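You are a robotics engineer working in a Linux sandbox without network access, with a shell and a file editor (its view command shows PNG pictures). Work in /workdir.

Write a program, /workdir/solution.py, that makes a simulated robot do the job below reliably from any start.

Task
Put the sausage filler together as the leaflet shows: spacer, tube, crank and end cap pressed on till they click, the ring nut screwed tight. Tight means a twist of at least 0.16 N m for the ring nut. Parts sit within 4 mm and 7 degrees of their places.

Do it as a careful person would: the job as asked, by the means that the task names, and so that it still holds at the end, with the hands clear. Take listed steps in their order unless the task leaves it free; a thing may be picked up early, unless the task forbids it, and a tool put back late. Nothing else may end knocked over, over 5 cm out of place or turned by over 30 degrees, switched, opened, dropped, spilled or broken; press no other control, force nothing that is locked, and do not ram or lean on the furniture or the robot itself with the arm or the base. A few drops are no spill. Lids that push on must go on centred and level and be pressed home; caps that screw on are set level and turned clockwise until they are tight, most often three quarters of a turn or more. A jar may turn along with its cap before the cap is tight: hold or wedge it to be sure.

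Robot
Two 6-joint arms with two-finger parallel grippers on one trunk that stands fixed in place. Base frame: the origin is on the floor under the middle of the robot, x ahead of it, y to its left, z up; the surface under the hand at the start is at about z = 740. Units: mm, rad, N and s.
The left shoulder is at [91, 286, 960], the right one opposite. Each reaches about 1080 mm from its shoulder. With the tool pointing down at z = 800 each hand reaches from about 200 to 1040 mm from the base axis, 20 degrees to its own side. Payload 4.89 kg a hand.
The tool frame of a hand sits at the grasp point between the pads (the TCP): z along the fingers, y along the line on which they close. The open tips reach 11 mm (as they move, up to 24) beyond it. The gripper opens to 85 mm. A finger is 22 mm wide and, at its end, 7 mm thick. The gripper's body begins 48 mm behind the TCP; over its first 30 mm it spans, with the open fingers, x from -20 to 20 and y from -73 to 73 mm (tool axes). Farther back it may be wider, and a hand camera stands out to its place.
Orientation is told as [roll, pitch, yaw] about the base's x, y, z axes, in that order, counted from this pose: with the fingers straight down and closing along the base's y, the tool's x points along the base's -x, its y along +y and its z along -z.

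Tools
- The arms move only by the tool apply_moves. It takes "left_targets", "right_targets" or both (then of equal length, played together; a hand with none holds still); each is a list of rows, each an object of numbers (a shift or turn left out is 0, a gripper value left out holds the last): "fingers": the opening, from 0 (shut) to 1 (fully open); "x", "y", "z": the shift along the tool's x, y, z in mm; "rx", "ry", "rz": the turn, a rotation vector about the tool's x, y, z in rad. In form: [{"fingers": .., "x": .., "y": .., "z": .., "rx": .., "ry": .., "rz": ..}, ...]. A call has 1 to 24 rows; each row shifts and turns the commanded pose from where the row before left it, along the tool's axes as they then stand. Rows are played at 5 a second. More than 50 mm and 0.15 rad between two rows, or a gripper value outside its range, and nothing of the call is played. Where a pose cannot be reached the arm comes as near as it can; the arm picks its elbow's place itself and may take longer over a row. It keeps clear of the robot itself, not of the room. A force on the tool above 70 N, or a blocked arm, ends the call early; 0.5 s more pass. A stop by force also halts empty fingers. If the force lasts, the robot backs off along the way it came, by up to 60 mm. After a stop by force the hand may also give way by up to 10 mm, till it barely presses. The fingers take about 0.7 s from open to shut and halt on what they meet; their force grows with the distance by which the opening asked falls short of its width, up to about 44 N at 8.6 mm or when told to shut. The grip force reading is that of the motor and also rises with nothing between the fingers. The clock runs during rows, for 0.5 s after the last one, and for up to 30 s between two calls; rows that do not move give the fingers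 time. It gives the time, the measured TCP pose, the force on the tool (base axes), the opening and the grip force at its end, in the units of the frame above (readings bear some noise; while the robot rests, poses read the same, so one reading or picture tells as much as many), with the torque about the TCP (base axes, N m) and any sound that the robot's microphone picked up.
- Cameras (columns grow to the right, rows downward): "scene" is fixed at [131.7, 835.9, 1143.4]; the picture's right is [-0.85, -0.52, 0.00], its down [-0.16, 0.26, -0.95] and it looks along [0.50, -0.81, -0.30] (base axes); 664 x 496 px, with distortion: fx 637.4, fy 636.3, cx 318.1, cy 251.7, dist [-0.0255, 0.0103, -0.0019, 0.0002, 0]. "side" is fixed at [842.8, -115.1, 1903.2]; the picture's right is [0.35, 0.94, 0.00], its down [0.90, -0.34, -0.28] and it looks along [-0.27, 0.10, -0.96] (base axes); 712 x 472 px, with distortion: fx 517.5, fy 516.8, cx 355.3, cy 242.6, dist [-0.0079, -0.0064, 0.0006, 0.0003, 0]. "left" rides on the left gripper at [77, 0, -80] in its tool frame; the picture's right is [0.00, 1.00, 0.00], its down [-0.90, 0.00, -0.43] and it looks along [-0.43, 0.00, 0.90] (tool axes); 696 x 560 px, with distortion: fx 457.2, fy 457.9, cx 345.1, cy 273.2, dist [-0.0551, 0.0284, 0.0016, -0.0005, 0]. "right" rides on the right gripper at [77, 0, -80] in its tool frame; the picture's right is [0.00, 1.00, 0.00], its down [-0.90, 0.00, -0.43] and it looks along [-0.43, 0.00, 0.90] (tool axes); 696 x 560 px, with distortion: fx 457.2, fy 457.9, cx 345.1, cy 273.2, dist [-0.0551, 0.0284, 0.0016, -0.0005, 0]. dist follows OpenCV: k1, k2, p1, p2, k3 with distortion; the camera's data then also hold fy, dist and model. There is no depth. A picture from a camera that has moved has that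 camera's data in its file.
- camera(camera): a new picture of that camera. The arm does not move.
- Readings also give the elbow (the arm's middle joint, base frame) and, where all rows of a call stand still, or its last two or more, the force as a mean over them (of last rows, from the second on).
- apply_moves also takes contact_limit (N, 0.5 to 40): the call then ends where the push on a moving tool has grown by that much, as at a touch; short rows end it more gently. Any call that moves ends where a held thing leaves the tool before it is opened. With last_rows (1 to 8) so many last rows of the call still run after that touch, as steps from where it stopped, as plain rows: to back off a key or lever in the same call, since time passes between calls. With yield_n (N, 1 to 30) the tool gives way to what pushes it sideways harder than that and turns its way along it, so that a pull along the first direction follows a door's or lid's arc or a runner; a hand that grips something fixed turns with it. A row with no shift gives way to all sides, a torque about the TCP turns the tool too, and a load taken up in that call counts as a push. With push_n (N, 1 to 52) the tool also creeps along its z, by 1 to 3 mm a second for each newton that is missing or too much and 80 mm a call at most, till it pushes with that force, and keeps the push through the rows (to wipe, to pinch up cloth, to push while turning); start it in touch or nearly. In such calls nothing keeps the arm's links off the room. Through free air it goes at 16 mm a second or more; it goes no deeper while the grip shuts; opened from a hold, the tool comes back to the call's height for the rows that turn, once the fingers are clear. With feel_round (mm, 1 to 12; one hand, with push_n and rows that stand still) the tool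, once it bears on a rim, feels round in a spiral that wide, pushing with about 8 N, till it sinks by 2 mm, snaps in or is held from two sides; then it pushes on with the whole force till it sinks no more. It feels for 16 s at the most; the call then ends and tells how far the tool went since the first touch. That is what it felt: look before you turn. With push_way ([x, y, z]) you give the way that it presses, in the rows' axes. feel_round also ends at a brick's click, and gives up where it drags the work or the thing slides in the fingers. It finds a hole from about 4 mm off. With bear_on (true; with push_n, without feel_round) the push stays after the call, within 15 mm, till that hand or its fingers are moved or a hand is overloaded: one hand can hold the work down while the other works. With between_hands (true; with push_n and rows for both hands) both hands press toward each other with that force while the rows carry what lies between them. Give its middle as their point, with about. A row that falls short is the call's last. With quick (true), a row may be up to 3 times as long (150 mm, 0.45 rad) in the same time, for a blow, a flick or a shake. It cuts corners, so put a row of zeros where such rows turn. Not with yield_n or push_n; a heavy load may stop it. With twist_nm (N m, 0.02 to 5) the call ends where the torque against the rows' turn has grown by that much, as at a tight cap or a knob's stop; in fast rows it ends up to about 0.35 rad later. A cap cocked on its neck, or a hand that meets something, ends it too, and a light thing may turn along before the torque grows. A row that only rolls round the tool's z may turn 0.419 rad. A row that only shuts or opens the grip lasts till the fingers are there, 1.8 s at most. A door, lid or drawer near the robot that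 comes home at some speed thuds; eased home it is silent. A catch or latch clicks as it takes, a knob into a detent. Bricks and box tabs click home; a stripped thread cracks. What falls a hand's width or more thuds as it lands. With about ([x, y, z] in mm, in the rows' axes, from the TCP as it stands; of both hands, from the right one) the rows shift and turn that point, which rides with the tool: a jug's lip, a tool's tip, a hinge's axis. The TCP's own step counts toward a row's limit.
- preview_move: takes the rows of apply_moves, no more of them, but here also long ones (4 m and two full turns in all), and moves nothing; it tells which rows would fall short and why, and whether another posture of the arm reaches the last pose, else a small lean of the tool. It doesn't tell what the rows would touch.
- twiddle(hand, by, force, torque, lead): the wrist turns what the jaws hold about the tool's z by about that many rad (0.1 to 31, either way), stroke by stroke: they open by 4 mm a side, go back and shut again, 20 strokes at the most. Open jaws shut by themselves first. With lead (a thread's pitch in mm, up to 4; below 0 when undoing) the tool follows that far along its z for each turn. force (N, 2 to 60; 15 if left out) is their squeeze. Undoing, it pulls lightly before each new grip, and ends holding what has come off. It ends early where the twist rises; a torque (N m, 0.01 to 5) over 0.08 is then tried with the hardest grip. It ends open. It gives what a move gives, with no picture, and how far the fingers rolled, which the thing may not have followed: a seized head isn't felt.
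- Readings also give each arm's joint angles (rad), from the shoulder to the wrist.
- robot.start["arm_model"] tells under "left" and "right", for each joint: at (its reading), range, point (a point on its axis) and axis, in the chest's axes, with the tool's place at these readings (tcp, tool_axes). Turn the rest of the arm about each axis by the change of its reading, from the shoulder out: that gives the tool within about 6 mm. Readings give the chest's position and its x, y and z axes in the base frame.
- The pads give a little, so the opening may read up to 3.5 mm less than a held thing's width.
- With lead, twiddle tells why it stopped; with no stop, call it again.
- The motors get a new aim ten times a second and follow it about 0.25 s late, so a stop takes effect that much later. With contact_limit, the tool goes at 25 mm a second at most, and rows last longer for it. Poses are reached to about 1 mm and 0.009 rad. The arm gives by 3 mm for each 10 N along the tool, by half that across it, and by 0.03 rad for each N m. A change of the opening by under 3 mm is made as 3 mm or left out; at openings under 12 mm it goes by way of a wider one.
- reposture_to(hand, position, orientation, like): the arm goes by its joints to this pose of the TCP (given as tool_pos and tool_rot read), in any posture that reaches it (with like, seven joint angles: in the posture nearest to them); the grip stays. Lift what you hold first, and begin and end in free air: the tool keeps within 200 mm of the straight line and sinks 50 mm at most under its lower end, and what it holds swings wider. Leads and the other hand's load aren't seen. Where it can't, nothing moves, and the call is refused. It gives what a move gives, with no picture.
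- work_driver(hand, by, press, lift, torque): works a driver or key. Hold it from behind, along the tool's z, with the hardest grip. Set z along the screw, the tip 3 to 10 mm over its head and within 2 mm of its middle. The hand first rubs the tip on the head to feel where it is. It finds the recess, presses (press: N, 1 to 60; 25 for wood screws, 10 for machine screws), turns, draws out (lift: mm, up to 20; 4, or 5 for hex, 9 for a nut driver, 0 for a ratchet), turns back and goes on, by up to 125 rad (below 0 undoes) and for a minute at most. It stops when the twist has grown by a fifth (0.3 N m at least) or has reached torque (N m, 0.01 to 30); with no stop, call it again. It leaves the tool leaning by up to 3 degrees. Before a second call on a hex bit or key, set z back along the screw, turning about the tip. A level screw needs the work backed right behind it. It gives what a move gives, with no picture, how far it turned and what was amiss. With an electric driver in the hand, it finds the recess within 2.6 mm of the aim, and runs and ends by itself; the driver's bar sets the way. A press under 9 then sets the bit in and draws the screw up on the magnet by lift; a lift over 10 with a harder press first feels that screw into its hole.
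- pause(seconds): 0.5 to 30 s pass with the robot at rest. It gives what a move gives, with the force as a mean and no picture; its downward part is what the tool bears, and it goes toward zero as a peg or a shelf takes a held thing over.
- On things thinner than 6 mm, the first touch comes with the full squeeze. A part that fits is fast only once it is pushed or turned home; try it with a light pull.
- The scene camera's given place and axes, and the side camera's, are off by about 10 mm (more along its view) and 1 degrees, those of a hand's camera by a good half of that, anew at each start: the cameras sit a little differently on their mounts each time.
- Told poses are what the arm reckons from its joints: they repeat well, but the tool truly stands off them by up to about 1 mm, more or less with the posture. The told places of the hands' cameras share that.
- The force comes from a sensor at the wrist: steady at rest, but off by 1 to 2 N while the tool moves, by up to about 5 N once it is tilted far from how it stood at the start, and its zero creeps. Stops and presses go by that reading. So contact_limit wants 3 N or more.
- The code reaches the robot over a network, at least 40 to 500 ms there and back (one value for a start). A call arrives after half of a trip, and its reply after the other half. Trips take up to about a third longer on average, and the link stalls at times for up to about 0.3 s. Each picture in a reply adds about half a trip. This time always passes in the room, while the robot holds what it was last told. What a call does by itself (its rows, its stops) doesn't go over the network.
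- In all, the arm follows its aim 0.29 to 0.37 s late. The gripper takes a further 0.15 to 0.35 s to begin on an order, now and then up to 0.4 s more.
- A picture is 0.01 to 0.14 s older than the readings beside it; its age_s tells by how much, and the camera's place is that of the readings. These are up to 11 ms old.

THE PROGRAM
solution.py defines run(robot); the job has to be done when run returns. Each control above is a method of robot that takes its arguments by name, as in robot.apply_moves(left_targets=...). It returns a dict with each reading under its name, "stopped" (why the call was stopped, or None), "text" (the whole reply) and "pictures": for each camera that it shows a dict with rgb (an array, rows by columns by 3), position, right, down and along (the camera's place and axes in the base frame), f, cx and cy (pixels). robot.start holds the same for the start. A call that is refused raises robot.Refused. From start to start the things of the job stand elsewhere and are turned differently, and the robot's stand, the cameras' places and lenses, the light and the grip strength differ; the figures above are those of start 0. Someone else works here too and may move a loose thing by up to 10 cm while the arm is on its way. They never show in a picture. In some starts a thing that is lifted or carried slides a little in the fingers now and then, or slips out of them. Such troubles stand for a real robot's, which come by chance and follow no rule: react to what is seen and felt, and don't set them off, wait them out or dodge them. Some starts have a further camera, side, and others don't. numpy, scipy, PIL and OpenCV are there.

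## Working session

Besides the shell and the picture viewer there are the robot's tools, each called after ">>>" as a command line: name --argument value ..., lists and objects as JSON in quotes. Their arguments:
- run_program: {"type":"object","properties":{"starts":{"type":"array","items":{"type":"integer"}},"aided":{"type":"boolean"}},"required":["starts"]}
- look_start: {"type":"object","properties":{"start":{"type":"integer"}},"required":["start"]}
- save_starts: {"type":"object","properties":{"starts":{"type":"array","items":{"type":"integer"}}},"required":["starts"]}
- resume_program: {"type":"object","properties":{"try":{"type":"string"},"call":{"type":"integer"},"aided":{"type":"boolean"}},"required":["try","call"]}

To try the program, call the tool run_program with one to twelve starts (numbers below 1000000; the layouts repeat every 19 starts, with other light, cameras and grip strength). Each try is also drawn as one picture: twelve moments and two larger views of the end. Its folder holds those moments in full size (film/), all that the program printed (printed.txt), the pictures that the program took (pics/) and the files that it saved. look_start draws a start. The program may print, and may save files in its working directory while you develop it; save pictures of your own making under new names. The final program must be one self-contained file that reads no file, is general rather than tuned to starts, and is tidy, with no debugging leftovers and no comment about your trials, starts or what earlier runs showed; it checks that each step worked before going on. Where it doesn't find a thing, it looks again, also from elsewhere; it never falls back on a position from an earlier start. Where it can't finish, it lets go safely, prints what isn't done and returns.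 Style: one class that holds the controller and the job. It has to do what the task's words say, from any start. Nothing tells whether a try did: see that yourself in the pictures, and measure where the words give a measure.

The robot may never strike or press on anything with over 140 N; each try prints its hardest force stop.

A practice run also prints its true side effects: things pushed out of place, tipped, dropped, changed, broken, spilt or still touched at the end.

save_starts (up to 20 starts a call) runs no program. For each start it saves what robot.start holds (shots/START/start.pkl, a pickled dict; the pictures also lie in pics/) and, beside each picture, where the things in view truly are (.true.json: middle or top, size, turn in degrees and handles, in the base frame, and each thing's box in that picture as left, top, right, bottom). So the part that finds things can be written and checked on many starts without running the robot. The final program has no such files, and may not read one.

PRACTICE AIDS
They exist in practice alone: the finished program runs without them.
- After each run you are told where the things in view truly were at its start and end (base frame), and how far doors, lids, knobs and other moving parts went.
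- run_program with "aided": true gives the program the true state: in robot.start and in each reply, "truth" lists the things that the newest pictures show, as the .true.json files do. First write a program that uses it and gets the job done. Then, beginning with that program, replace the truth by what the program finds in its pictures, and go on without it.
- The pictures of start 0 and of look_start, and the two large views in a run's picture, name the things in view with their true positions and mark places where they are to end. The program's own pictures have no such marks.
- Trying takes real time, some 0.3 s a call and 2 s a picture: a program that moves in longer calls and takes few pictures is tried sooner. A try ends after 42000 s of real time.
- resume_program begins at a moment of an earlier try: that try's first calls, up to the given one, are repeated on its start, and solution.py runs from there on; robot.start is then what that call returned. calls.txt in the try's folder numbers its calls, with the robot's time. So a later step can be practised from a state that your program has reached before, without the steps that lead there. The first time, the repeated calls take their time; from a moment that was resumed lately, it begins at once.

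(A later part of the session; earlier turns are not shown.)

```bash
cd /workdir && sed -n 1,420p src/d_job.py
```

```text
# ---------------------------------------------------------------- the job

OTHER = {"left": "right", "right": "left"}
STILL = [np.zeros(6)] * 3
SEEN = 0.45    # the share of a thing's edges that must show for it to count as seen
NUDGES = ((0, 0), (1.3, 0), (-1.3, 0), (0, 1.3), (0, -1.3), (1.8, 1.8), (-1.8, 1.8), (-1.8, -1.8), (1.8, -1.8))


class Trouble(Exception):
    """Something went wrong that may be mended by looking and trying again."""


class FillerJob:
    def __init__(self, robot):
        self.robot = robot
        self.reply = robot.start
        self.places = {"table": shift(z=TABLE), "unseen": shift(z=TABLE), "leaflet": shift(830, 0, TABLE)}
        self.loads = {}                             # what each hand carries; such a part has no place
        self.fitted = []                            # the parts that are on the filler
        self.astray = set()                         # the parts that have to be searched for again
        self.clicked = False
        self.surveys = 0
        self.zero = dict.fromkeys(SIDES, np.zeros(3))
        self.mounts = dict.fromkeys(SIDES, SAME)    # where each hand camera is, seen from where it is told to be
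        self.lenses = {hand: make_view(robot.start["pictures"][hand], SAME, []) for hand in SIDES}
        self.aims = {hand: self.lenses[hand].told @ inv(CAMERA) for hand in SIDES}
        self.bias = {hand: self.aims[hand][:3, 3] - robot.start[hand + "_tool_pos"] for hand in SIDES}

    # ------------------------------------------------------------ moving

    def tool(self, hand):
        axes = Rotation.from_euler("xyz", self.reply[hand + "_tool_rot"]).as_matrix()
        return pose(self.reply[hand + "_tool_pos"] + self.bias[hand], axes) @ DOWN

    def width(self, hand):
        return self.reply[hand + "_gripper_width"]

    def force(self, hand):
        """The force on a hand since it was last zeroed."""
        return np.array(self.reply.get(hand + "_mean force") or self.reply[hand + "_wrist_force"]) - self.zero[hand]

    def play(self, steps, opening=None, **options):
        """Plays a list of steps for each hand, and keeps track of where the hands are told to be."""
        rows = {hand + "_targets": [dict(zip(("x", "y", "z", "rx", "ry", "rz"), map(float, step)))
                                    for step in steps[hand]] for hand in steps}
        for hand in steps if opening is not None else ():
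            rows[hand + "_targets"][0]["fingers"] = min(opening / 85, 1.0)
        self.reply = self.robot.apply_moves(**rows, **options)
        self.clicked |= any(sound in str(self.reply.get("heard")) for sound in ("snap", "click"))
        for hand in steps:
            for step in steps[hand]:
                self.aims[hand] = self.aims[hand] @ twist(step)
            miss = untwist(inv(self.aims[hand]) @ self.tool(hand))
            lost = self.reply["stopped"] or "push_n" in options or length(miss[:3]) > 2 or length(miss[3:]) > 0.02
            self.aims[hand] = self.aims[hand] @ twist(miss * (1.0 if lost else 0.3))
        for hand, load in list(self.loads.items()):
            if self.width(hand) < 0.4 * load.grip.width:
                del self.loads[hand]
                self.astray.add(load.name)
                raise Trouble(f"the {load.name} has slipped out of the fingers")
        return self.reply["stopped"]

    def fingers(self, hand, opening):
        self.play({hand: STILL[:1]}, opening)

    def move(self, hand, waypoints, opening=None, stride=45.0, swing=0.14, then=(), **options):
        """Goes through the waypoints in straight lines. Tells whether a limit among the options ended the move."""
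        poses = [self.aims[hand], *along_path(self.aims[hand], waypoints, stride, swing)]
        steps = [untwist(inv(a) @ b) for a, b in zip(poses, poses[1:])] + list(then)
        for first in range(0, len(steps), 24):
            stopped = self.play({hand: steps[first:first + 24]}, None if first else opening, **options)
            if stopped and "left the tool" in stopped:
                self.play({hand: STILL})
                here = min(range(len(poses)), key=lambda i: length(untwist(inv(poses[i]) @ self.tool(hand))))
                return self.move(hand, poses[here + 1:] or poses[-1:], None, stride, swing, then, **options)
            if stopped and not options:
                raise Trouble(f"the {hand} arm was stopped ({stopped})")
            if stopped:
                return True
        return False

    def settle(self, hand, goal):
        """Goes gently to a pose, and takes the force there as zero."""
        self.move(hand, [goal], stride=15, then=STILL)
        self.zero[hand] = self.zero[hand] + self.force(hand)

    def feel(self, hand, step, stride=2.0, force=6):
        """Shifts the hand slowly by a step, or till it touches something. Tells whether it did."""
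        return self.move(hand, [shift(*step) @ self.aims[hand]], stride=stride, contact_limit=force)

    def back_off(self, hand, step):
        self.move(hand, [shift(*step) @ self.tool(hand)], stride=15)

    def bear(self, pushes):
        """Shifts the hands' aims by as much as their arms give, so that each pushes with the force asked of it."""
        steps = {}
        for hand, push in pushes.items():
            lacking = (push + self.force(hand)) @ self.tool(hand)[:3, :3]
            steps[hand] = [np.r_[GIVE * lacking / 3, 0, 0, 0]] * 3 + STILL
        self.play(steps)
        self.aims.update({hand: self.tool(hand) for hand in pushes})

    def relax(self, *hands):
        for _ in range(4):
            if max(length(self.force(hand)) for hand in hands) < 3:
                break
            self.bear(dict.fromkeys(hands, np.zeros(3)))

    # ------------------------------------------------------------ keeping clear

    def things(self, *skip):
        return [(THINGS[name], T) for name, T in self.places.items() if name not in skip]

    def balls(self, hand, poses, opening, load=None):
        """Balls that fill the hand, its load and its wrist at each pose, and the arm's margins there."""
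        own = hand_balls(opening)
        if load:
            cloud = moved(load.pose, PARTS[load.name].cloud[::3])
            own = np.vstack([own, np.c_[cloud, np.ones(len(cloud))]])
        margins, wrist = posture(hand, poses)
        return np.concatenate([[np.c_[moved(T, own[:, :3]), own[:, 3]] for T in poses], wrist], 1), margins

    def strain(self, hand, poses, opening, skip=(), load=None, room=1.5, slack=0.0):
        """For each tool pose, how cramped it is for the arm and the hand; infinite where it can't be taken."""
        balls, margins = self.balls(hand, poses, opening, load)
        flat = balls.reshape(-1, 4)
        gaps = np.full(len(flat), 70.0)
        other = OTHER[hand]
        for ball in self.balls(other, [self.tool(other)], self.width(other))[0][0]:
            if ball[3] > 5:
                gaps = np.minimum(gaps, length(flat[:, :3] - ball[:3]) - ball[3] - flat[:, 3] - 3)
        for thing, T in self.things(*skip):
            local = moved(inv(T), flat[:, :3])
            near = length(local - thing.middle) - flat[:, 3] < thing.radius + 70
            for solid in thing.bulk:
                gaps[near] = np.minimum(gaps[near], distance_to(solid, local[near]) - flat[near, 3])
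        gaps = gaps.reshape(len(poses), -1)
        cost = np.exp(-margins).sum(1) + 0.3 * np.exp(-gaps / (room + 0.2 * balls[..., 3])).sum(1)
        return np.where((margins.min(1) > -0.2 * slack) & (gaps.min(1) > -slack), cost, np.inf)

    def route(self, hand, goal, opening):
        """The waypoints of the least cramped way to a pose, or None."""
        start, routes = self.tool(hand), []
        for top in np.arange(min(start[2, 3], goal[2, 3], 1120), 1130, 40):
            up, over = (shift(z=max(top - T[2, 3], 0)) @ T for T in (start, goal))
            middle = (up[:3, 3] + over[:3, 3]) / 2
            for via in ([], [shift(*middle) @ DOWN], [shift(min(middle[0], 580), *middle[1:]) @ DOWN]):
                waypoints = [up, *via, over, goal]
                poses = along_path(start, waypoints, 25, 0.2)
                cost = self.strain(hand, poses, opening, load=self.loads.get(hand), room=5, slack=1.5)
                routes.append((np.sum(cost + 0.3), waypoints))
        cost, waypoints = min(routes, key=lambda route: route[0])
        return waypoints if cost < np.inf else None

    def travel(self, hand, goal, opening=None):
        waypoints = self.route(hand, goal, max(self.width(hand), opening or 0))
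        if waypoints is None:
            raise Trouble(f"the {hand} hand has no free way")
        self.move(hand, waypoints, opening)

    def park(self, hand):
        goal = shift(500, 400 * SIDES[hand], 1020) @ DOWN
        if length(untwist(inv(goal) @ self.tool(hand))) < 3:
            return
        if self.route(hand, goal, self.width(hand)) is None:
            self.feel(hand, 50 * unit(EZ - self.tool(hand)[:3, 2]), 4.5, 15)
        self.travel(hand, goal)

    # ------------------------------------------------------------ looking

    def look(self, hand):
        picture = self.robot.camera(camera=hand)["pictures"][hand]
        screens = [(hand_shape(self.width(side)), self.tool(side)) for side in SIDES]
        return make_view(picture, self.mounts[hand], screens)

    def survey(self, hand):
        """Pictures of the hand's side of the table; no two surveys in a row are taken from the same places."""
        self.surveys += 1
        aside = np.array([(0, 0, 0), (-40, 50, -30), (10, -50, -20)])[(self.surveys - 1) // 2 % 3]
        self.park(OTHER[hand])
        views = []
        for x, y in ((520, 420), (770, 420), (650, 300), (770, 170), (520, 170)):
            self.travel(hand, shift(*(aside + (x, y * SIDES[hand], 1090))) @ DOWN, None if hand in self.loads else 85)
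            views.append(self.look(hand))
        return views

    def floor(self, place):
        """The height of the table or the tray under a place."""
        return TABLE + TRAY_FLOOR * any(np.all(np.abs(moved(inv(self.places[name]), place)[:2]) < (163, 133))
                                        for name in TRAYS if name in self.places)

    def rested(self, name, T):
        """The pose T, made exact if the thing is plainly on one of its rests."""
        thing = THINGS[name]
        middle = moved(T, thing.middle)
        rest = min(thing.rests, key=lambda rest: angle(rest[2, :3], T[2, :3]))
        floor = TABLE if name in TRAYS else self.floor(middle)
        exact = shift(*middle[:2], floor) @ turn(EZ, heading((T @ inv(rest))[:, 0])) @ rest
        rims = [(rim, self.places[tray]) for tray in TRAYS if tray in self.places and name not in TRAYS
                for rim in TRAYS[tray].solids]
        propped = any(distance_to(rim, moved(inv(at) @ exact, thing.cloud)).min() < 0 for rim, at in rims)
        near = angle(rest[2, :3], T[2, :3]) < 6 and length(moved(exact, thing.middle) - middle) < 5
        return exact if near and not propped else T

    def fit_on_table(self, name, guess, views, spread):
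        """Fits a thing to those three of the views that show it best."""
        thing, screens = THINGS[name], self.things(name, *ROOM)
        middle = moved(guess, thing.middle)
        views = sorted(views, key=lambda view: len(edges(thing, guess, view, screens, 6.0)[0])
                       / length(view.eye[:3, 3] - middle))[-3:]
        found = fit(thing, guess, views, shift(*middle), spread, screens)
        return changed(found, pose=self.rested(name, found.pose))

    def spot(self, name, hand, views):
        """The pose of a thing that the views show anywhere on the hand's side of the table, or None."""
        thing = THINGS[name]
        for view in views:
            view.eye = view.told @ self.mounts[hand]
        if name in CRADLED:
            tray, cradle = CRADLED[name]
            found = self.fit_on_table(name, self.places[tray] @ cradle, views, (2, 2, 1, 1, 1, 2))
            if found.share > SEEN:
                return found.pose
        xs = (480, 1040) if name in TRAYS else self.bench()[0] + np.array([-195, 200])
        ys = sorted((-160 * SIDES[hand], 680 * SIDES[hand]))
        chart = make_chart(views, *zip(xs, ys), self.things(name, *ROOM, *self.fitted))
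        tries = sorted((each for rest in thing.rests for each in search(chart, thing, stances(thing, rest), 3)),
                       key=lambda each: -each[1])
        spread = (4, 4, 4, 1, 1, 2) if thing.radius > 100 else (3, 3, 2.5, 4, 4, 5)
        fits = [self.fit_on_table(name, T if name in TRAYS else shift(z=self.floor(T[:3, 3]) - TABLE) @ T, views, spread)
                for T, score in tries[:5] if score >= tries[0][1] - 0.1]
        best = max(fits, key=lambda found: found.share)
        return best.pose if best.share > SEEN else None

    def find(self, name, known=None):
        """Finds a thing in the known surveys, or else in new ones."""
        first = THINGS[name].hand or "left"
        for hand in (first, first, OTHER[first])[:3 if name in PARTS else 2]:
            T = self.spot(name, hand, known[hand] if known else self.survey(hand))
            known = None
            if T is not None:
                break
        else:
            raise Trouble(f"the {name} is nowhere to be seen")
        if name in self.fitted:
            before = self.places[name]
            self.shift_filler(T @ turn(EZ, 180 * (T[:, 0] @ before[:, 0] < 0)) @ inv(before))
        else:
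            self.places[name] = T
        self.astray.discard(name)

    def bench(self):
        """The point on the table midway between the trays."""
        return np.mean([self.places[name][:3, 3] for name in TRAYS], 0)

    def calibrate(self, hand):
        """Finds how the hand's camera sits on its mount, and where the stand is and which way its label faces."""
        self.park(OTHER[hand])
        stand, views = PARTS["stand"], []
        for bearing, dip, distance in ((0, 60, 270), (60, 50, 260), (100, 70, 240), (0, 85, 230), (-60, 50, 260),
                                       (-100, 70, 240), (25, 42, 300), (-25, 72, 330), (45, 65, 260), (-45, 40, 280)):
            eye = shift(*self.places["stand"][:2, 3], TABLE + 50) @ turn(EZ, bearing) @ turn(EY, dip) @ frame(EX, EZ)
            goal = eye @ shift(z=-distance) @ inv(CAMERA)
            waypoints = len(views) < 6 and self.strain(hand, [goal], 85)[0] < 5 and self.route(hand, goal, 85)
            if waypoints:
                self.move(hand, waypoints, 85)
                views.append(self.look(hand))
        mount, T, agreeing = find_mount(stand, self.places["stand"], views, self.mounts[hand])
        if agreeing < max(3, len(views) - 1):
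            self.astray.add("stand")
            raise Trouble(f"the {hand} camera can't make out the stand")
        self.mounts[hand] = mount
        self.places["stand"] = max((T, T @ turn(EZ, 180)), key=lambda T: lettering(stand, T, LABEL, views))

    def take_stock(self):
        views = {hand: self.survey(hand) for hand in SIDES}
        for name in (*TRAYS, "stand"):
            self.find(name, views)
        self.places["leaflet"] = shift(max(self.places[name][0, 3] for name in TRAYS) + 205, 0, TABLE)
        for hand in ("right", "left"):
            self.calibrate(hand)
        for name in (*TRAYS, *CRADLED, "hopper", "spacer", "ring nut", "thrust collar", "end cap", "pusher", "tube",
                     "crank"):
            self.find(name, views)
        del self.places["unseen"]

    def peek(self, hand, like, name, point, aside=False):
        """Takes a close picture of a point of a part, with the tool turned like the given pose or well aside of it."""
        swings = [(axis, degrees) for axis in (EX, EY, EX + EY, EX - EY) for degrees in (-50, -35, 35, 50)]
        load, opening = self.loads.get(hand), self.width(hand) if hand in self.loads else 85
        around = moved(self.places[name], PARTS[name].cloud)
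        around = around[np.argsort(length(around - point))[:150:3]]
        screens = self.things(name, *ROOM)
        goals, costs = [], []
        for (axis, degrees), distance in itertools.product(swings if aside else [(EX, 0)], (180, 220, 270)):
            eye = pose(point, (like @ CAMERA)[:3, :3]) @ turn(axis, degrees) @ shift(z=-distance)
            goals.append(eye @ inv(CAMERA))
            blockers = [(PARTS[load.name], goals[-1] @ load.pose)] if load else []
            seen = in_sight(changed(self.lenses[hand], eye=eye), around, screens + blockers).mean()
            costs.append(3 * (1 - seen) + distance / 200 - abs(degrees) / 40 + 2 * max(eye[2, 2] + 0.5, 0))
        costs = costs + self.strain(hand, goals, opening, load=load, room=6)
        for i in np.argsort(costs)[:3]:
            waypoints = costs[i] < np.inf and self.route(hand, goals[i], opening)
            if waypoints:
                self.move(hand, waypoints, None if load else 85)
                return [self.look(hand)]
        return []

    def sight_part(self, name, views):
        """Fits a part that lies about to close views of it."""
        found = self.fit_on_table(name, self.places[name], views, (3, 3, 1.5, 3, 3, 4))
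        if found.least < SEEN - 0.1 or found.share < SEEN:
            self.astray.add(name)
            raise Trouble(f"the {name} is not where it was")
        self.places[name] = found.pose

    def shift_filler(self, change):
        for name in self.fitted:
            self.places[name] = change @ self.places[name]

    def sight_filler(self, views, base):
        """Fits the stand, or the barrel with what is fast on it, and moves all fitted parts along with it."""
        names = [name for name in self.fitted if name == base or base == "barrel" and PARTS[name].clicks]
        before = self.places[base]
        thing = joined([(PARTS[name], inv(before) @ self.places[name]) for name in names])
        found = fit(thing, before, views, before, (3, 3, 1, 0.5, 0.5, 2), self.things(*names, *ROOM))
        if found.share < SEEN:
            self.astray.add("stand")
            raise Trouble(f"the {base} is not where it was")
        self.shift_filler(found.pose @ inv(before))

    def sight_load(self, hand, views):
        """Finds how the part sits in the fingers. From then on it hides from the views what is behind it."""
        load, tool = self.loads[hand], views[-1].told @ inv(CAMERA)
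        part = PARTS[load.name]
        pivot = pose(moved(tool @ load.pose, load.grip.point), tool[:3, :3])
        rolls = range(-15, 16, 5) if load.name == "crank" else (0,)
        found = max((fit(part, tool @ load.pose @ turn(EZ, roll), views[-1:], pivot, (1, 0.7, 1, 1.5, 3, 1.5))
                     for roll in rolls), key=lambda result: result.share)
        if found.share < SEEN - 0.1:
            raise Trouble(f"the {load.name} has shifted in the fingers")
        load.pose = inv(tool) @ found.pose
        for view in views:
            view.screens.append((part, view.told @ inv(CAMERA) @ load.pose))

    # ------------------------------------------------------------ taking and leaving

    def grip_strains(self, hand, name, T, grips):
        """How cramped each of the grips is for a part at pose T, on the way in as well."""
        costs, places = np.zeros(len(grips)), self.places
        self.places = {**places, name: T}
        for opening in {g.opening for g in grips}:
            some = [i for i, g in enumerate(grips) if g.opening == opening]
            poses = [T @ grips[i].tool @ shift(z=-back) for back in (0, 20, 70) for i in some]
            costs[some] = self.strain(hand, poses, opening).reshape(3, -1).sum(0)
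        self.places = places
        return costs

    def take(self, hand, name, chosen):
        """Looks at a part from two sides on the way to it, grips it and lifts it."""
        T = self.places[name]
        views = self.peek(hand, T @ chosen.tool, name, moved(T, PARTS[name].middle), aside=True)
        if views:
            self.sight_part(name, views)
        self.travel(hand, self.places[name] @ chosen.tool @ shift(z=-50), 85)
        self.sight_part(name, [*views, self.look(hand)])
        goal = self.places[name] @ chosen.tool
        self.move(hand, [goal @ shift(z=-40)], chosen.opening, then=STILL)
        touched = self.move(hand, [goal], stride=4.5, contact_limit=7)
        if not touched:
            self.fingers(hand, 0)
        if touched or abs(self.width(hand) - chosen.width) > min(4.5, 0.7 * chosen.width):
            self.fingers(hand, chosen.opening)
            self.move(hand, [goal @ shift(z=-50)], stride=15)
            self.astray.add(name)
            raise Trouble(f"the fingers did not get round the {name}")
        self.loads[hand] = Data(name=name, grip=chosen, pose=inv(chosen.tool))
        del self.places[name]
        self.move(hand, [shift(z=12 if name == "stand" else 45) @ goal], stride=12)

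    def release(self, hand):
        load = self.loads.pop(hand)
        self.places[load.name] = self.tool(hand) @ load.pose
        self.fingers(hand, load.grip.opening)
        self.move(hand, [self.tool(hand) @ shift(z=-45)], stride=20)

    def set_down(self, hand, T):
        """Carries the load to a pose on the table or a tray, and leaves it there."""
        name, goal = self.loads[hand].name, T @ inv(self.loads[hand].pose)
        self.travel(hand, shift(z=12 if name == "stand" else 30) @ goal)
        self.settle(hand, shift(z=9) @ goal)
        self.feel(hand, -16 * EZ, 1.5, 4)
        self.release(hand)
        self.places[name] = T

    def free_spots(self, hand, name):
        """A few places on the hand's side that are far from all other things."""
        xs, ys = self.bench()[0] + np.arange(-140, 141, 20), SIDES[hand] * np.arange(120, 561, 20)
        grid = np.stack(np.meshgrid(xs, ys, indexing="ij"), -1)
        taken = np.vstack([moved(T, thing.cloud)[:, :2] for thing, T in self.things(name, *ROOM)])
        room = np.minimum(cKDTree(taken).query(grid)[0], 100) - 0.05 * length(grid - (650, 300 * SIDES[hand]))
        return [grid[i, j] for i, j in peaks(room, 4, 2)]

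    def fetch_strains(self, name, T):
        part = PARTS[name]
        costs = self.grip_strains(part.hand, name, T, part.grips)
        return costs + self.grip_strains(part.hand, name, self.seat(name), part.grips) if part.period else costs

    def lay_anew(self, name):
        """Lays a part down on a free spot, in such a way that it can be taken as it has to be."""
        part, plans = PARTS[name], []
        now = self.grip_strains(part.hand, name, self.places[name], part.handles)
        handles = [part.handles[i] for i in np.argsort(now)[:6]]
        for spot, rest, yaw in itertools.product(self.free_spots(part.hand, name), part.rests, range(0, 360, 30)):
            T = shift(*spot, self.floor((*spot, 0))) @ turn(EZ, yaw) @ rest
            costs = np.sort(now)[:6] + self.grip_strains(part.hand, name, shift(z=1) @ T, handles)
            if costs.min() < np.inf:
                plans.append((costs.min() + self.fetch_strains(name, T).min(), handles[np.argmin(costs)], T))
        cost, handle, T = min(plans, key=lambda plan: plan[0], default=(np.inf, None, None))
        if cost == np.inf:
```

```bash
cd /workdir && sed -n 421,900p src/d_job.py
```

```text
            raise Trouble(f"there is no way to take the {name}")
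        self.take(part.hand, name, handle)
        self.set_down(part.hand, T)

    def fetch(self, name):
        if self.fetch_strains(name, self.places[name]).min() == np.inf:
            self.lay_anew(name)
        self.take(PARTS[name].hand, name, PARTS[name].grips[np.argmin(self.fetch_strains(name, self.places[name]))])

    # ------------------------------------------------------------ putting on

    def seat(self, name):
        if name in ("barrel", "lock pin"):
            return self.places["stand"] @ ON_STAND @ PARTS[name].seat
        return self.places["barrel"] @ PARTS[name].seat

    def way(self, name):
        return -self.seat(name)[:3, 2]

    def gap(self, name):
        """How far a part is from its seat."""
        hand = PARTS[name].hand
        T = self.places[name] if name in self.places else self.tool(hand) @ self.loads[hand].pose
        return (inv(self.seat(name)) @ T)[2, 3]

    def offer(self, name):
        """Brings the held part in line with its seat, a little short of it."""
        part = PARTS[name]
        hand, load = part.hand, self.loads[part.hand]

        def tool_at(gap, roll):
            return self.seat(name) @ turn(EZ, roll) @ shift(z=gap) @ inv(load.pose)

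        rolls = (0,) if part.period else range(0, 360, 10)
        costs = sum(self.strain(hand, [tool_at(gap, roll) for roll in rolls], load.grip.width, slack=2)
                    for gap in (part.stop + 3, part.entry + 30))
        roll = rolls[np.argmin(costs)]
        base = "stand" if name in ("barrel", "lock pin") else "barrel"
        mouth = moved(self.seat(name), (0, 0, part.entry if name == "auger" else min(part.entry, 25)))
        views = [view for aside in (True, False) for view in self.peek(hand, tool_at(0, roll), base, mouth, aside)]
        if not views:
            raise Trouble(f"the {hand} hand has no free way to the {base}")
        self.sight_load(hand, views)
        self.sight_filler(views, base)
        self.travel(hand, tool_at(part.entry + 20, roll))
        self.settle(hand, tool_at(part.entry + 5, roll))

    def slide(self, name):
        """Slides the held part on with a light push, and feels round for the opening wherever it catches."""
        part, way, caught = PARTS[name], self.way(name), np.inf
        while True:
            self.feel(part.hand, (self.gap(name) - (part.stop or -4)) * way)
            gap = self.gap(name)
            if gap < part.stop + (9 if name == "ring nut" else 3.5):
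                return
            if gap < caught - 2:
                self.relax(part.hand)
                caught, centre, nudges = gap, self.tool(part.hand), list(NUDGES)
            if not nudges:
                self.back_off(part.hand, (gap - part.entry - 20) * way)
                raise Trouble(f"the {name} does not go on")
            self.move(part.hand, [shift(*(self.seat(name)[:3, :3] @ (*nudges.pop(0), 2.5))) @ centre], stride=2)

    def touch(self, hand, name, depth):
        """Pushes lightly on the face of a part with the fingertips, till it stands firm. Tells how far it went."""
        pads, T = PARTS[name].shoves, self.places[name]
        way = T[:3, :3] @ pads[0].way

        def tool_at(pad, far):
            return shift(*(far * way)) @ T @ pad.tool

        costs = sum(self.strain(hand, [tool_at(pad, far) for pad in pads], pads[0].width, [name], slack=2)
                    for far in (-12, depth))
        pad = pads[np.argmin(costs)]
        self.travel(hand, tool_at(pad, -15) @ shift(z=-40))
        self.fingers(hand, pad.width)
        self.move(hand, [tool_at(pad, -15)])
        self.settle(hand, tool_at(pad, -6))
        if not self.feel(hand, (depth + 14) * way):
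            self.back_off(hand, -(depth + 25) * way)
            raise Trouble(f"the {name} is not there to be pushed")
        return (self.tool(hand) - tool_at(pad, 0))[:3, 3] @ way

    def shove(self, name):
        """Pushes a part that is some way in as far as it goes easily."""
        self.places[name] = self.seat(name) @ shift(z=self.gap(name))
        self.places[name] = self.places[name] @ shift(z=-self.touch(PARTS[name].hand, name, self.gap(name)))

    def squeeze(self, name):
        """Presses a part on harder and harder till it clicks, while the other hand backs the filler."""
        hand, way = PARTS[name].hand, self.way(name)
        self.touch(OTHER[hand], "barrel" if hand == "left" else "ring nut", 0)
        for push in (14, 22, 30, 37, 44, 50, 55, 58, 58):
            if not self.clicked:
                self.bear({hand: push * way, OTHER[hand]: -0.85 * push * way})
        self.relax(*SIDES)
        self.back_off(OTHER[hand], 25 * way)

    def press_crank(self):
        """Presses the crank on till it clicks. It clicks onto the auger, which has play along its axis: so the left
        hand first draws the auger back by its tip, and holds it there by bearing down on it."""
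        barrel, way = self.places["barrel"], self.way("crank")

        def over(x, z):
            return barrel @ frame(-EZ, EY, (x + 11, 0, z + tip_reach(0)))

        self.park("right")
        self.travel("left", over(84, 70))
        self.fingers("left", 13)
        self.settle("left", over(84, -6))
        self.feel("left", 20 * way, 1.5, 5)
        face = (inv(barrel) @ self.tool("left"))[0, 3] - 11
        self.settle("left", over(face + 1.5, -6))
        self.fingers("left", 0)
        self.feel("left", -6 * way, 1, 5)
        self.fingers("left", 16)
        self.move("left", [over(face + 5.5, 16)], stride=10)
        self.fingers("left", 0)
        self.settle("left", over(face + 5.5, 14))
        self.feel("left", -18 * EZ, 1.5)
        self.play({"left": STILL}, push_n=40, bear_on=True)
        low = (inv(barrel) @ self.tool("left"))[2, 3] - tip_reach(0)

        def behind(x):
            return barrel @ grip(20, 0, 17, CORNER, at=shift(z=low - 5.5) @ at_rear(x))[0].tool @ turn(EZ, 180)

        self.travel("right", behind(150))
        self.fingers("right", 17)
        self.settle("right", behind(100))
        self.feel("right", 34 * way, 1.5, 5)
        for push in (14, 22, 29, 35, 41, 47, 53):
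            if not self.clicked:
                self.bear({"right": push * way})
        self.relax("right")
        self.back_off("right", -90 * way)
        self.relax("left")
        self.back_off("left", 60 * EZ)

    def screw(self):
        """Turns the nut clockwise, stroke by stroke, till it stands a twist of half a newton metre."""
        hand, seat = "left", self.seat("ring nut")
        load, gap = self.loads[hand], self.gap("ring nut")
        top = heading(seat[2, :2]) - heading(-inv(load.pose)[:3, 2])

        def tool_at(roll, deeper=0.0):
            return seat @ turn(EZ, top + roll) @ shift(z=gap - deeper) @ inv(load.pose)

        def rolled():
            return (heading((inv(seat) @ self.tool(hand) @ load.pose)[:, 0]) - top + 180) % 360 - 180

        def resistance():
            lever = (self.tool(hand) - seat)[:3, 3] / 1000
            return (self.reply["left_torque"] + np.cross(lever, self.reply["left_mean force"])) @ seat[:3, 2]

        stiff, idle = False, 0.0
        for _ in range(16):
            first = rolled()
            for roll in first - np.arange(2, 28, 2) if stiff else ():
                self.move(hand, [tool_at(roll)], then=STILL)
                if resistance() - idle > 0.5:
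                    self.move(hand, [tool_at(roll + 6)], then=STILL)
                    return
            for last in (20, -20, -60):
                stroke = [tool_at(roll, 1 + PITCH * (first - roll) / 360) for roll in np.arange(rolled() - 4, last - 2, -4)]
                stiff = bool(stroke) and self.move(hand, stroke, twist_nm=0.5)
                if stiff:
                    break
            gap = max(gap - PITCH * (first - rolled()) / 360, 0)
            self.fingers(hand, load.grip.opening)
            self.move(hand, [tool_at(roll) for roll in np.linspace(rolled(), 60, 17)], then=STILL)
            idle = resistance()
            self.fingers(hand, 0)
        raise Trouble("the ring nut does not get tight")

    # ------------------------------------------------------------ the steps

    def set_stand(self):
        """Turns the stand to face the robot, and brings it where both arms can work at it."""
        ys = [self.places[name][1, 3] for name in TRAYS]
        goal = shift(self.bench()[0] - 85, np.clip(0, ys[1] + 250, ys[0] - 250), TABLE) @ turn(EZ, -90)
        grips = PARTS["stand"].grips
        costs = {hand: sum(self.grip_strains(hand, "stand", T, grips) for T in (self.places["stand"], goal))
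                 for hand in SIDES}
        hand = min(SIDES, key=lambda side: costs[side].min())
        if costs[hand].min() == np.inf:
            raise Trouble("there is no way to take the stand")
        self.park(OTHER[hand])
        self.take(hand, "stand", grips[np.argmin(costs[hand])])
        self.set_down(hand, goal)
        for side in (hand, OTHER[hand]):
            self.calibrate(side)
        self.fitted.append("stand")

    def put_on(self, name):
        part = PARTS[name]
        if name not in self.fitted:
            self.park(OTHER[part.hand])
            if part.hand not in self.loads:
                self.fetch(name)
            self.clicked = False
            self.offer(name)
            self.slide(name)
            if name == "tube":
                self.squeeze(name)
            if name == "ring nut":
                self.screw()
            self.release(part.hand)
            self.fitted.append(name)
        if name == "crank" and not self.clicked:
            self.press_crank()
        elif part.stop or part.clicks and not self.clicked:
            self.shove(name)
            if part.clicks:
                self.squeeze(name)
            self.back_off(part.hand, -25 * self.way(name))
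        if part.clicks and not self.clicked:
            raise Trouble(f"the {name} has not clicked")
        if part.stop and self.gap(name) > 3:
            raise Trouble(f"the {name} is not quite in")
        self.places[name] = self.seat(name)

    def persist(self, step, *arguments):
        """Tries a step up to four times, and searches anew for what has gone astray. Tells whether it worked."""
        for _ in range(4):
            try:
                for name in [name for name in PARTS if name in self.astray]:
                    self.find(name)
                step(*arguments)
                return True
            except (Trouble, self.robot.Refused) as trouble:
                print(f"Trouble: {trouble}.")
        return False

    def run(self):
        names = list(PARTS)
        done = self.persist(self.take_stock) and self.persist(self.set_stand)
        while done and len(names) > 1:
            names.pop(0)
            done = self.persist(self.put_on, names[0])
        for hand in SIDES:
            self.persist(self.park, hand)
        print("The filler is put together." if done else f"Not done: {', '.join(names)}.")


def run(robot):
    FillerJob(robot).run()
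```

```bash
cd /workdir && cat devjob.py && cat fits.py && cat devtools.py && cat tmp/t7.py && cat tmp/mock.py && cat tmp/data.py
```

```text
"""Dev harness round job.py: logging, truth, debug overlays, state for resume."""
import sys, os, pickle, time, glob
sys.path.insert(0,'/workdir')
import job
from job import *
from lib0 import bright
import builtins
_print=builtins.print
QUIET=os.path.basename(os.getcwd())!='workdir'
def print(*a,**k):
    if QUIET:
        with open('log.txt','a') as f: _print(*a,file=f)
    else: _print(*a,**k)
np.set_printoptions(precision=2,suppress=True,linewidth=170)
NAMES={'filler stand':'stand','filler barrel':'barrel','feed auger':'auger','feed hopper':'hopper','meat pusher':'pusher','star spacer':'spacer','sausage tube':'tube','hand crank':'crank'}
class Wrap:
    def __init__(s,r):
        s.r=r; s.start=r.start; s.Refused=r.Refused; s.n=0; s.truth={}; s.note(r.start); s.loud=False; s.npic=0
    def note(s,r):
        for t in r.get('truth') or []: s.truth[NAMES.get(t['name'],t['name'])]=t
    def __getattr__(s,k):
        def f(**a):
            r=getattr(s.r,k)(**a); s.n+=1; s.note(r)
            if k=='camera': s.npic+=1
            extra={q:v for q,v in r.items() if not q.startswith(('left','right','chest')) and q not in('t','text','pictures','truth','stopped','taken') and not q.startswith('stopped')}
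            odd=[l for l in r['text'].split('\n') if not l.startswith(('left','right','chest','t:','stopped in row'))]
            if odd and k!='camera': extra['TEXT']=odd
            if k!='camera' and (s.loud or r['stopped'] or extra):
                for h in SIDES:
                    if h+'_targets' in a or a.get('hand')==h:
                        print('  #%d t%.1f'%(s.n,r['t']),h[0],len(a.get(h+'_targets',())),{q:v for q,v in a.items() if 'targets' not in q and q!='push_way'} or '',r[h+'_tool_pos'],'F',r.get(h+'_mean force',r[h+'_wrist_force']),'T',r[h+'_torque'],'w',r[h+'_gripper_width'],(r['stopped'] or '').split('; the commanded')[0].replace('the force on the tool changed by as much as was asked','CONTACT'),extra or '')
            return r
        return f
def overlay(v,items,size=420,pad=14):
    uv=[project(v,moved(T,edges(s,T,v,scr,1.5)[0])) for s,T,scr in items]; a=np.vstack(uv)
    if not len(a): return cv2.resize(bright(v.image)[::-1,::-1],(size,size))
    c=(a.max(0)+a.min(0))/2; r=(a.max(0)-a.min(0)).max()/2+pad
    k=size/2/r; A=np.array([[-k,0,size/2+k*c[0]],[0,-k,size/2+k*c[1]]])
    im=cv2.warpAffine(bright(v.image),A,(size,size),flags=cv2.INTER_CUBIC)
    for p in uv[0]@A[:,:2].T+A[:,2]: cv2.circle(im,tuple(np.round(p*16).astype(int)),10,(0,255,255),-1,cv2.LINE_AA,4)
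    return im
_fit=job.fit; NF=[0]
def name_of(thing): return next((n for n,p in PARTS.items() if p is thing),'filler')
def logged_fit(thing,guess,views,pivot,spread,screens=(),**k):
    t0=time.time(); f=_fit(thing,guess,views,pivot,spread,screens,**k); T,share=f.pose,f.share; n=name_of(thing)
    d=untwist(inv(pivot)@T@inv(guess)@pivot); NF[0]+=1
    print('  fit%03d'%NF[0],n,'share %.2f'%share,'d',d[:3],np.degrees(d[3:]),'mid',moved(T,thing.middle),'swell %.3f'%(np.linalg.norm(f.swollen[:3,0])-1),'%.1fs'%(time.time()-t0))
    if os.path.basename(os.getcwd())!='workdir':
        im=overlay(views[-1],[(thing,T,screens)])
        if len(views)>1: im[-150:,:150]=overlay(views[0],[(thing,T,screens)],150)
        cv2.putText(im,'%d %s %.2f'%(NF[0],n,share),(4,16),0,.55,(255,255,0),2)
        cv2.imwrite('fit%03d.jpg'%NF[0],im[:,:,::-1])
    return f
job.fit=logged_fit
def true_pose(n,t):
    c=np.array(t['centre'],float); yaw=t['yaw']
    if n=='barrel': return shift(c[0],c[1],t['foot_top_z'][1]-69.5)@turn(EZ,yaw)
    if n=='auger': return shift(*c)@turn(EZ,yaw-90)@LYING@shift(z=-64)
    if n=='lock pin': return shift(*c)@turn(EZ,yaw+90)@LYING@shift(z=-33)
    T=shift(c[0],c[1],t['foot_top_z'][0])@turn(EZ,yaw)
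    return T@shift(-36) if n=='crank' else T
KEYS=('mounts','zero','fixtures','places','loads','fitted','bias','aims')
class Dev(FillerJob):
    def __init__(s,robot):
        w=Wrap(robot)
        if not {'left','right'}<=set(w.start.get('pictures') or {}):
            w.start={**pickle.load(open('/workdir/shots/0/start.pkl','rb')),**{k:v for k,v in w.start.items() if k!='pictures'}}
        super().__init__(w)
    def save(s,tag):
        d={k:getattr(s,k) for k in KEYS}; d['n']=s.robot.n; d['truth']=s.robot.truth
        pickle.dump(d,open('state_%s.pkl'%tag.replace(' ','_'),'wb')); print('== saved',tag,'call',s.robot.n,'t',s.reply['t'])
    def load(s,run,tag):
        d=pickle.load(open(glob.glob('/workdir/runs/%s*/state_%s.pkl'%(run,tag.replace(' ','_')))[0],'rb'))
        for k in KEYS: setattr(s,k,d[k])
        s.robot.n=d['n']; s.robot.truth=d['truth']
        s.reply=s.robot.pause(seconds=.5)
    def stub_trays(s):
        t=s.robot.truth
        for n in('green tray','orange tray'): s.fixtures[n]=(TRAY,shift(*t[n]['centre'][:2],TABLE)@turn(EZ,t[n]['yaw']))
        far=max(t[n]['centre'][0] for n in('green tray','orange tray'))+205
        s.fixtures['leaflet']=(shape([block((0,200),(-600,600),(0,330))]),shift(far,0,TABLE)@turn(EY,30))
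    def stub_parts(s):
        for n in PARTS:
            if n!='stand': s.places[n]=true_pose(n,s.robot.truth[n])
        for n in RESTS_ON: s.fixtures[n+' rest']=(RESTS_ON[n],s.places[n])
    def tell(s,*names):
        for n in names: t=s.robot.truth[n]; print('  truth',n,t['centre'],'yaw',t['yaw'],'tilt',t['tilt'],t['foot_top_z'])
    def begin(j):
        j.fixtures['unknown']=(shape([block((300,1200),(-800,800),(0,135))]),shift(z=TABLE))
        for h in SIDES: j.park(h)
        j.look('left'); j.look('right'); j.robot.camera(camera='side')
        j.stub_trays(); j.places['stand']=true_pose('stand',j.robot.truth['stand'])@shift(4,-5)
        for h in ('right','left'):
            j.calibrate(h); x=untwist(j.mounts[h]); print(h,x[:3],np.degrees(x[3:]),j.places['stand'][:3,3],heading(j.places['stand'][:,0])); j.tell('stand')
            j.park(h)
        del j.fixtures['unknown']; j.stub_parts()
def top(j,tag,hand='right',names=('auger','barrel','thrust collar','crank')):
    B=j.places['barrel']; p=moved(B,(62,0,0))
    for b,d,r in ((90,88,200),(60,85,200),(30,80,200),(90,80,210),(0,80,220)):
        v=j.look_from(hand,p,b,d,r)
        if v: break
    pickle.dump((v,B),open(tag+'.pkl','wb')); j.tell(*names)
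import sys,glob,cv2,numpy as np
run=glob.glob('/workdir/runs/%s*'%sys.argv[1])[0]
fs=sorted(glob.glob(run+'/fit*.jpg'))
if len(sys.argv)>2:
    sel=[]
    for a in sys.argv[2:]:
        if '-' in a: p,q=a.split('-'); sel+=list(range(int(p),int(q)+1))
        else: sel.append(int(a))
    fs=[f for f in fs if int(f[-7:-4]) in sel]
ims=[cv2.imread(f) for f in fs]; n=min(len(ims),4 if len(ims)<=12 else 5)
while len(ims)%n: ims.append(ims[0]*0)
cv2.imwrite('/workdir/tmp/a.png',np.vstack([np.hstack(ims[i:i+n]) for i in range(0,len(ims),n)]))
from devjob import *
import json
def picture(run,n):
    f=glob.glob('/workdir/runs/%s*/pics/%03d_*.png'%(run,n))[0]
    p=json.load(open(f[:-4]+'.json')); p['rgb']=cv2.imread(f)[:,:,::-1]; p['hand']=f.split('_')[-1][:-4]; return p
def state(run,tag): return pickle.load(open(glob.glob('/workdir/runs/%s*/state_%s.pkl'%(run,tag))[0],'rb'))
def show(ims,n=3,path='/workdir/tmp/a.png'):
    ims=list(ims)
    while len(ims)%n: ims.append(ims[0]*0)
    cv2.imwrite(path,np.vstack([np.hstack(ims[i:i+n]) for i in range(0,len(ims),n)])[:,:,::-1])
sys=__import__('sys'); sys.path.insert(0,'/workdir/tmp')
from data import *
P=pickle.load(open('tmp/places.pkl','rb'))
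class R: start=pickle.load(open('/workdir/shots/0/start.pkl','rb'))
class Mock(FillerJob):
    def tool(s,h): return shift(500,400*SIDES[h],1020)@DOWN
    def take(s,h,n,g): s.g=g
    def set_down(s,h,T): s.T=T; s.h=h
    def calibrate(s,h): pass
def one(run):
    j=Mock(R); j.places=dict(P[run]); del j.places['unseen']; line=run[-2:]; t0=time.time()
    j.places["leaflet"]=shift(max(j.places[n][0,3] for n in TRAYS)+205,0,TABLE)
    try: j.set_stand(); line+=' stand %s%.0f'%(j.h[0],j.grip_strains(j.h,'stand',j.places['stand'],[j.g])[0]); j.places['stand']=j.T
    except Trouble: return line+' STAND'
    for n in list(PARTS)[1:]:
        p=PARTS[n]; c=j.fetch_strains(n,j.places[n]); line+=' %s:'%n[:3]
        if c.min()==np.inf:
            try:
                j.lay_anew(n); line+='(re %.0f+%.0f)'%(j.grip_strains(p.hand,n,j.places[n],[j.g])[0],j.grip_strains(p.hand,n,shift(z=1)@j.T,[j.g])[0]); j.places[n]=j.T; c=j.fetch_strains(n,j.T)
            except Trouble: line+='NONE'
        g=p.grips[np.argmin(c)]; del j.places[n]
        rolls=(0,) if p.period else range(0,360,10)
        k=sum(j.strain(p.hand,[j.seat(n)@turn(EZ,r)@shift(z=gap)@g.tool for r in rolls],g.width,slack=2) for gap in (p.stop+3,p.entry+30))
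        line+='%.0f/%.0f'%(c.min(),k.min()); j.places[n]=j.seat(n)
        if n=='crank':
            B=j.places['barrel']
            poses=[B@grip(20,0,17,CORNER,at=shift(z=-6.5)@at_rear(x))[0].tool@turn(EZ,180) for x in (150,110,76)]
            line+=' push%s'%np.round(j.strain('right',poses,17,skip=('crank','auger','thrust collar'))).tolist()
    return line+' %.0fs'%(time.time()-t0)
import multiprocessing as mp
for line in mp.Pool(2).imap(one,RUNS): print(line)
sys=__import__('sys'); sys.path.insert(0,'/workdir/tmp')
from data import *
P=pickle.load(open('/workdir/tmp/places.pkl','rb'))
class R: start=pickle.load(open('/workdir/shots/0/start.pkl','rb'))
class Mock(FillerJob):
    def tool(s,h): return shift(500,400*SIDES[h],1020)@DOWN
    def take(s,h,n,g): s.g=g
    def set_down(s,h,T): s.T=T; s.h=h
    def calibrate(s,h): pass
def upto(start,name):
    j=Mock(R); j.places=dict(P[[r for r in RUNS if r.endswith(str(start))][0]]); del j.places['unseen']
    j.places["leaflet"]=shift(max(j.places[n][0,3] for n in TRAYS)+205,0,TABLE)
    j.set_stand(); j.places['stand']=j.T
    for n in list(PARTS)[1:list(PARTS).index(name)]: j.places[n]=j.seat(n)
    return j
def why(j,h,T,opening):
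    b,m=j.balls(h,[T],opening); b=b[0]; out=[]
    if m.min()<0: out.append('arm%s'%m[0].round(1))
    for n,X in j.places.items():
        d=np.min([distance_to(s,moved(inv(X),b[:,:3])) for s in THINGS[n].bulk],0)-b[:,3]
        if d.min()<0: out.append('%s %.1f(r%.0f)'%(n,d.min(),b[np.argmin(d),3]))
    return ','.join(out) or 'ok'
from devtools import *
RUNS=sorted(glob.glob('/workdir/runs/03[56]_start*'))
def load(run):
    d=pickle.load(open(run+'/survey.pkl','rb'))
    d['cal']={h:[] for h in SIDES}
    fs=sorted(glob.glob(run+'/pics/*_left.png')+glob.glob(run+'/pics/*_right.png'))[12:]
    for f in fs:
        p=json.load(open(f[:-4]+'.json')); p['rgb']=cv2.imread(f)[:,:,::-1]
        v=make_view(p,SAME,[]); v.screens=[(hand_shape(85),v.told@inv(CAMERA))]
        d['cal'][f.split('_')[-1][:-4]].append(v)
    return d
def views(d,h,mount=SAME): return [make_view(r['pic'],mount,[(hand_shape(85),r['tools'][s]) for s in SIDES]) for r in d['raw'] if r['hand']==h]
```

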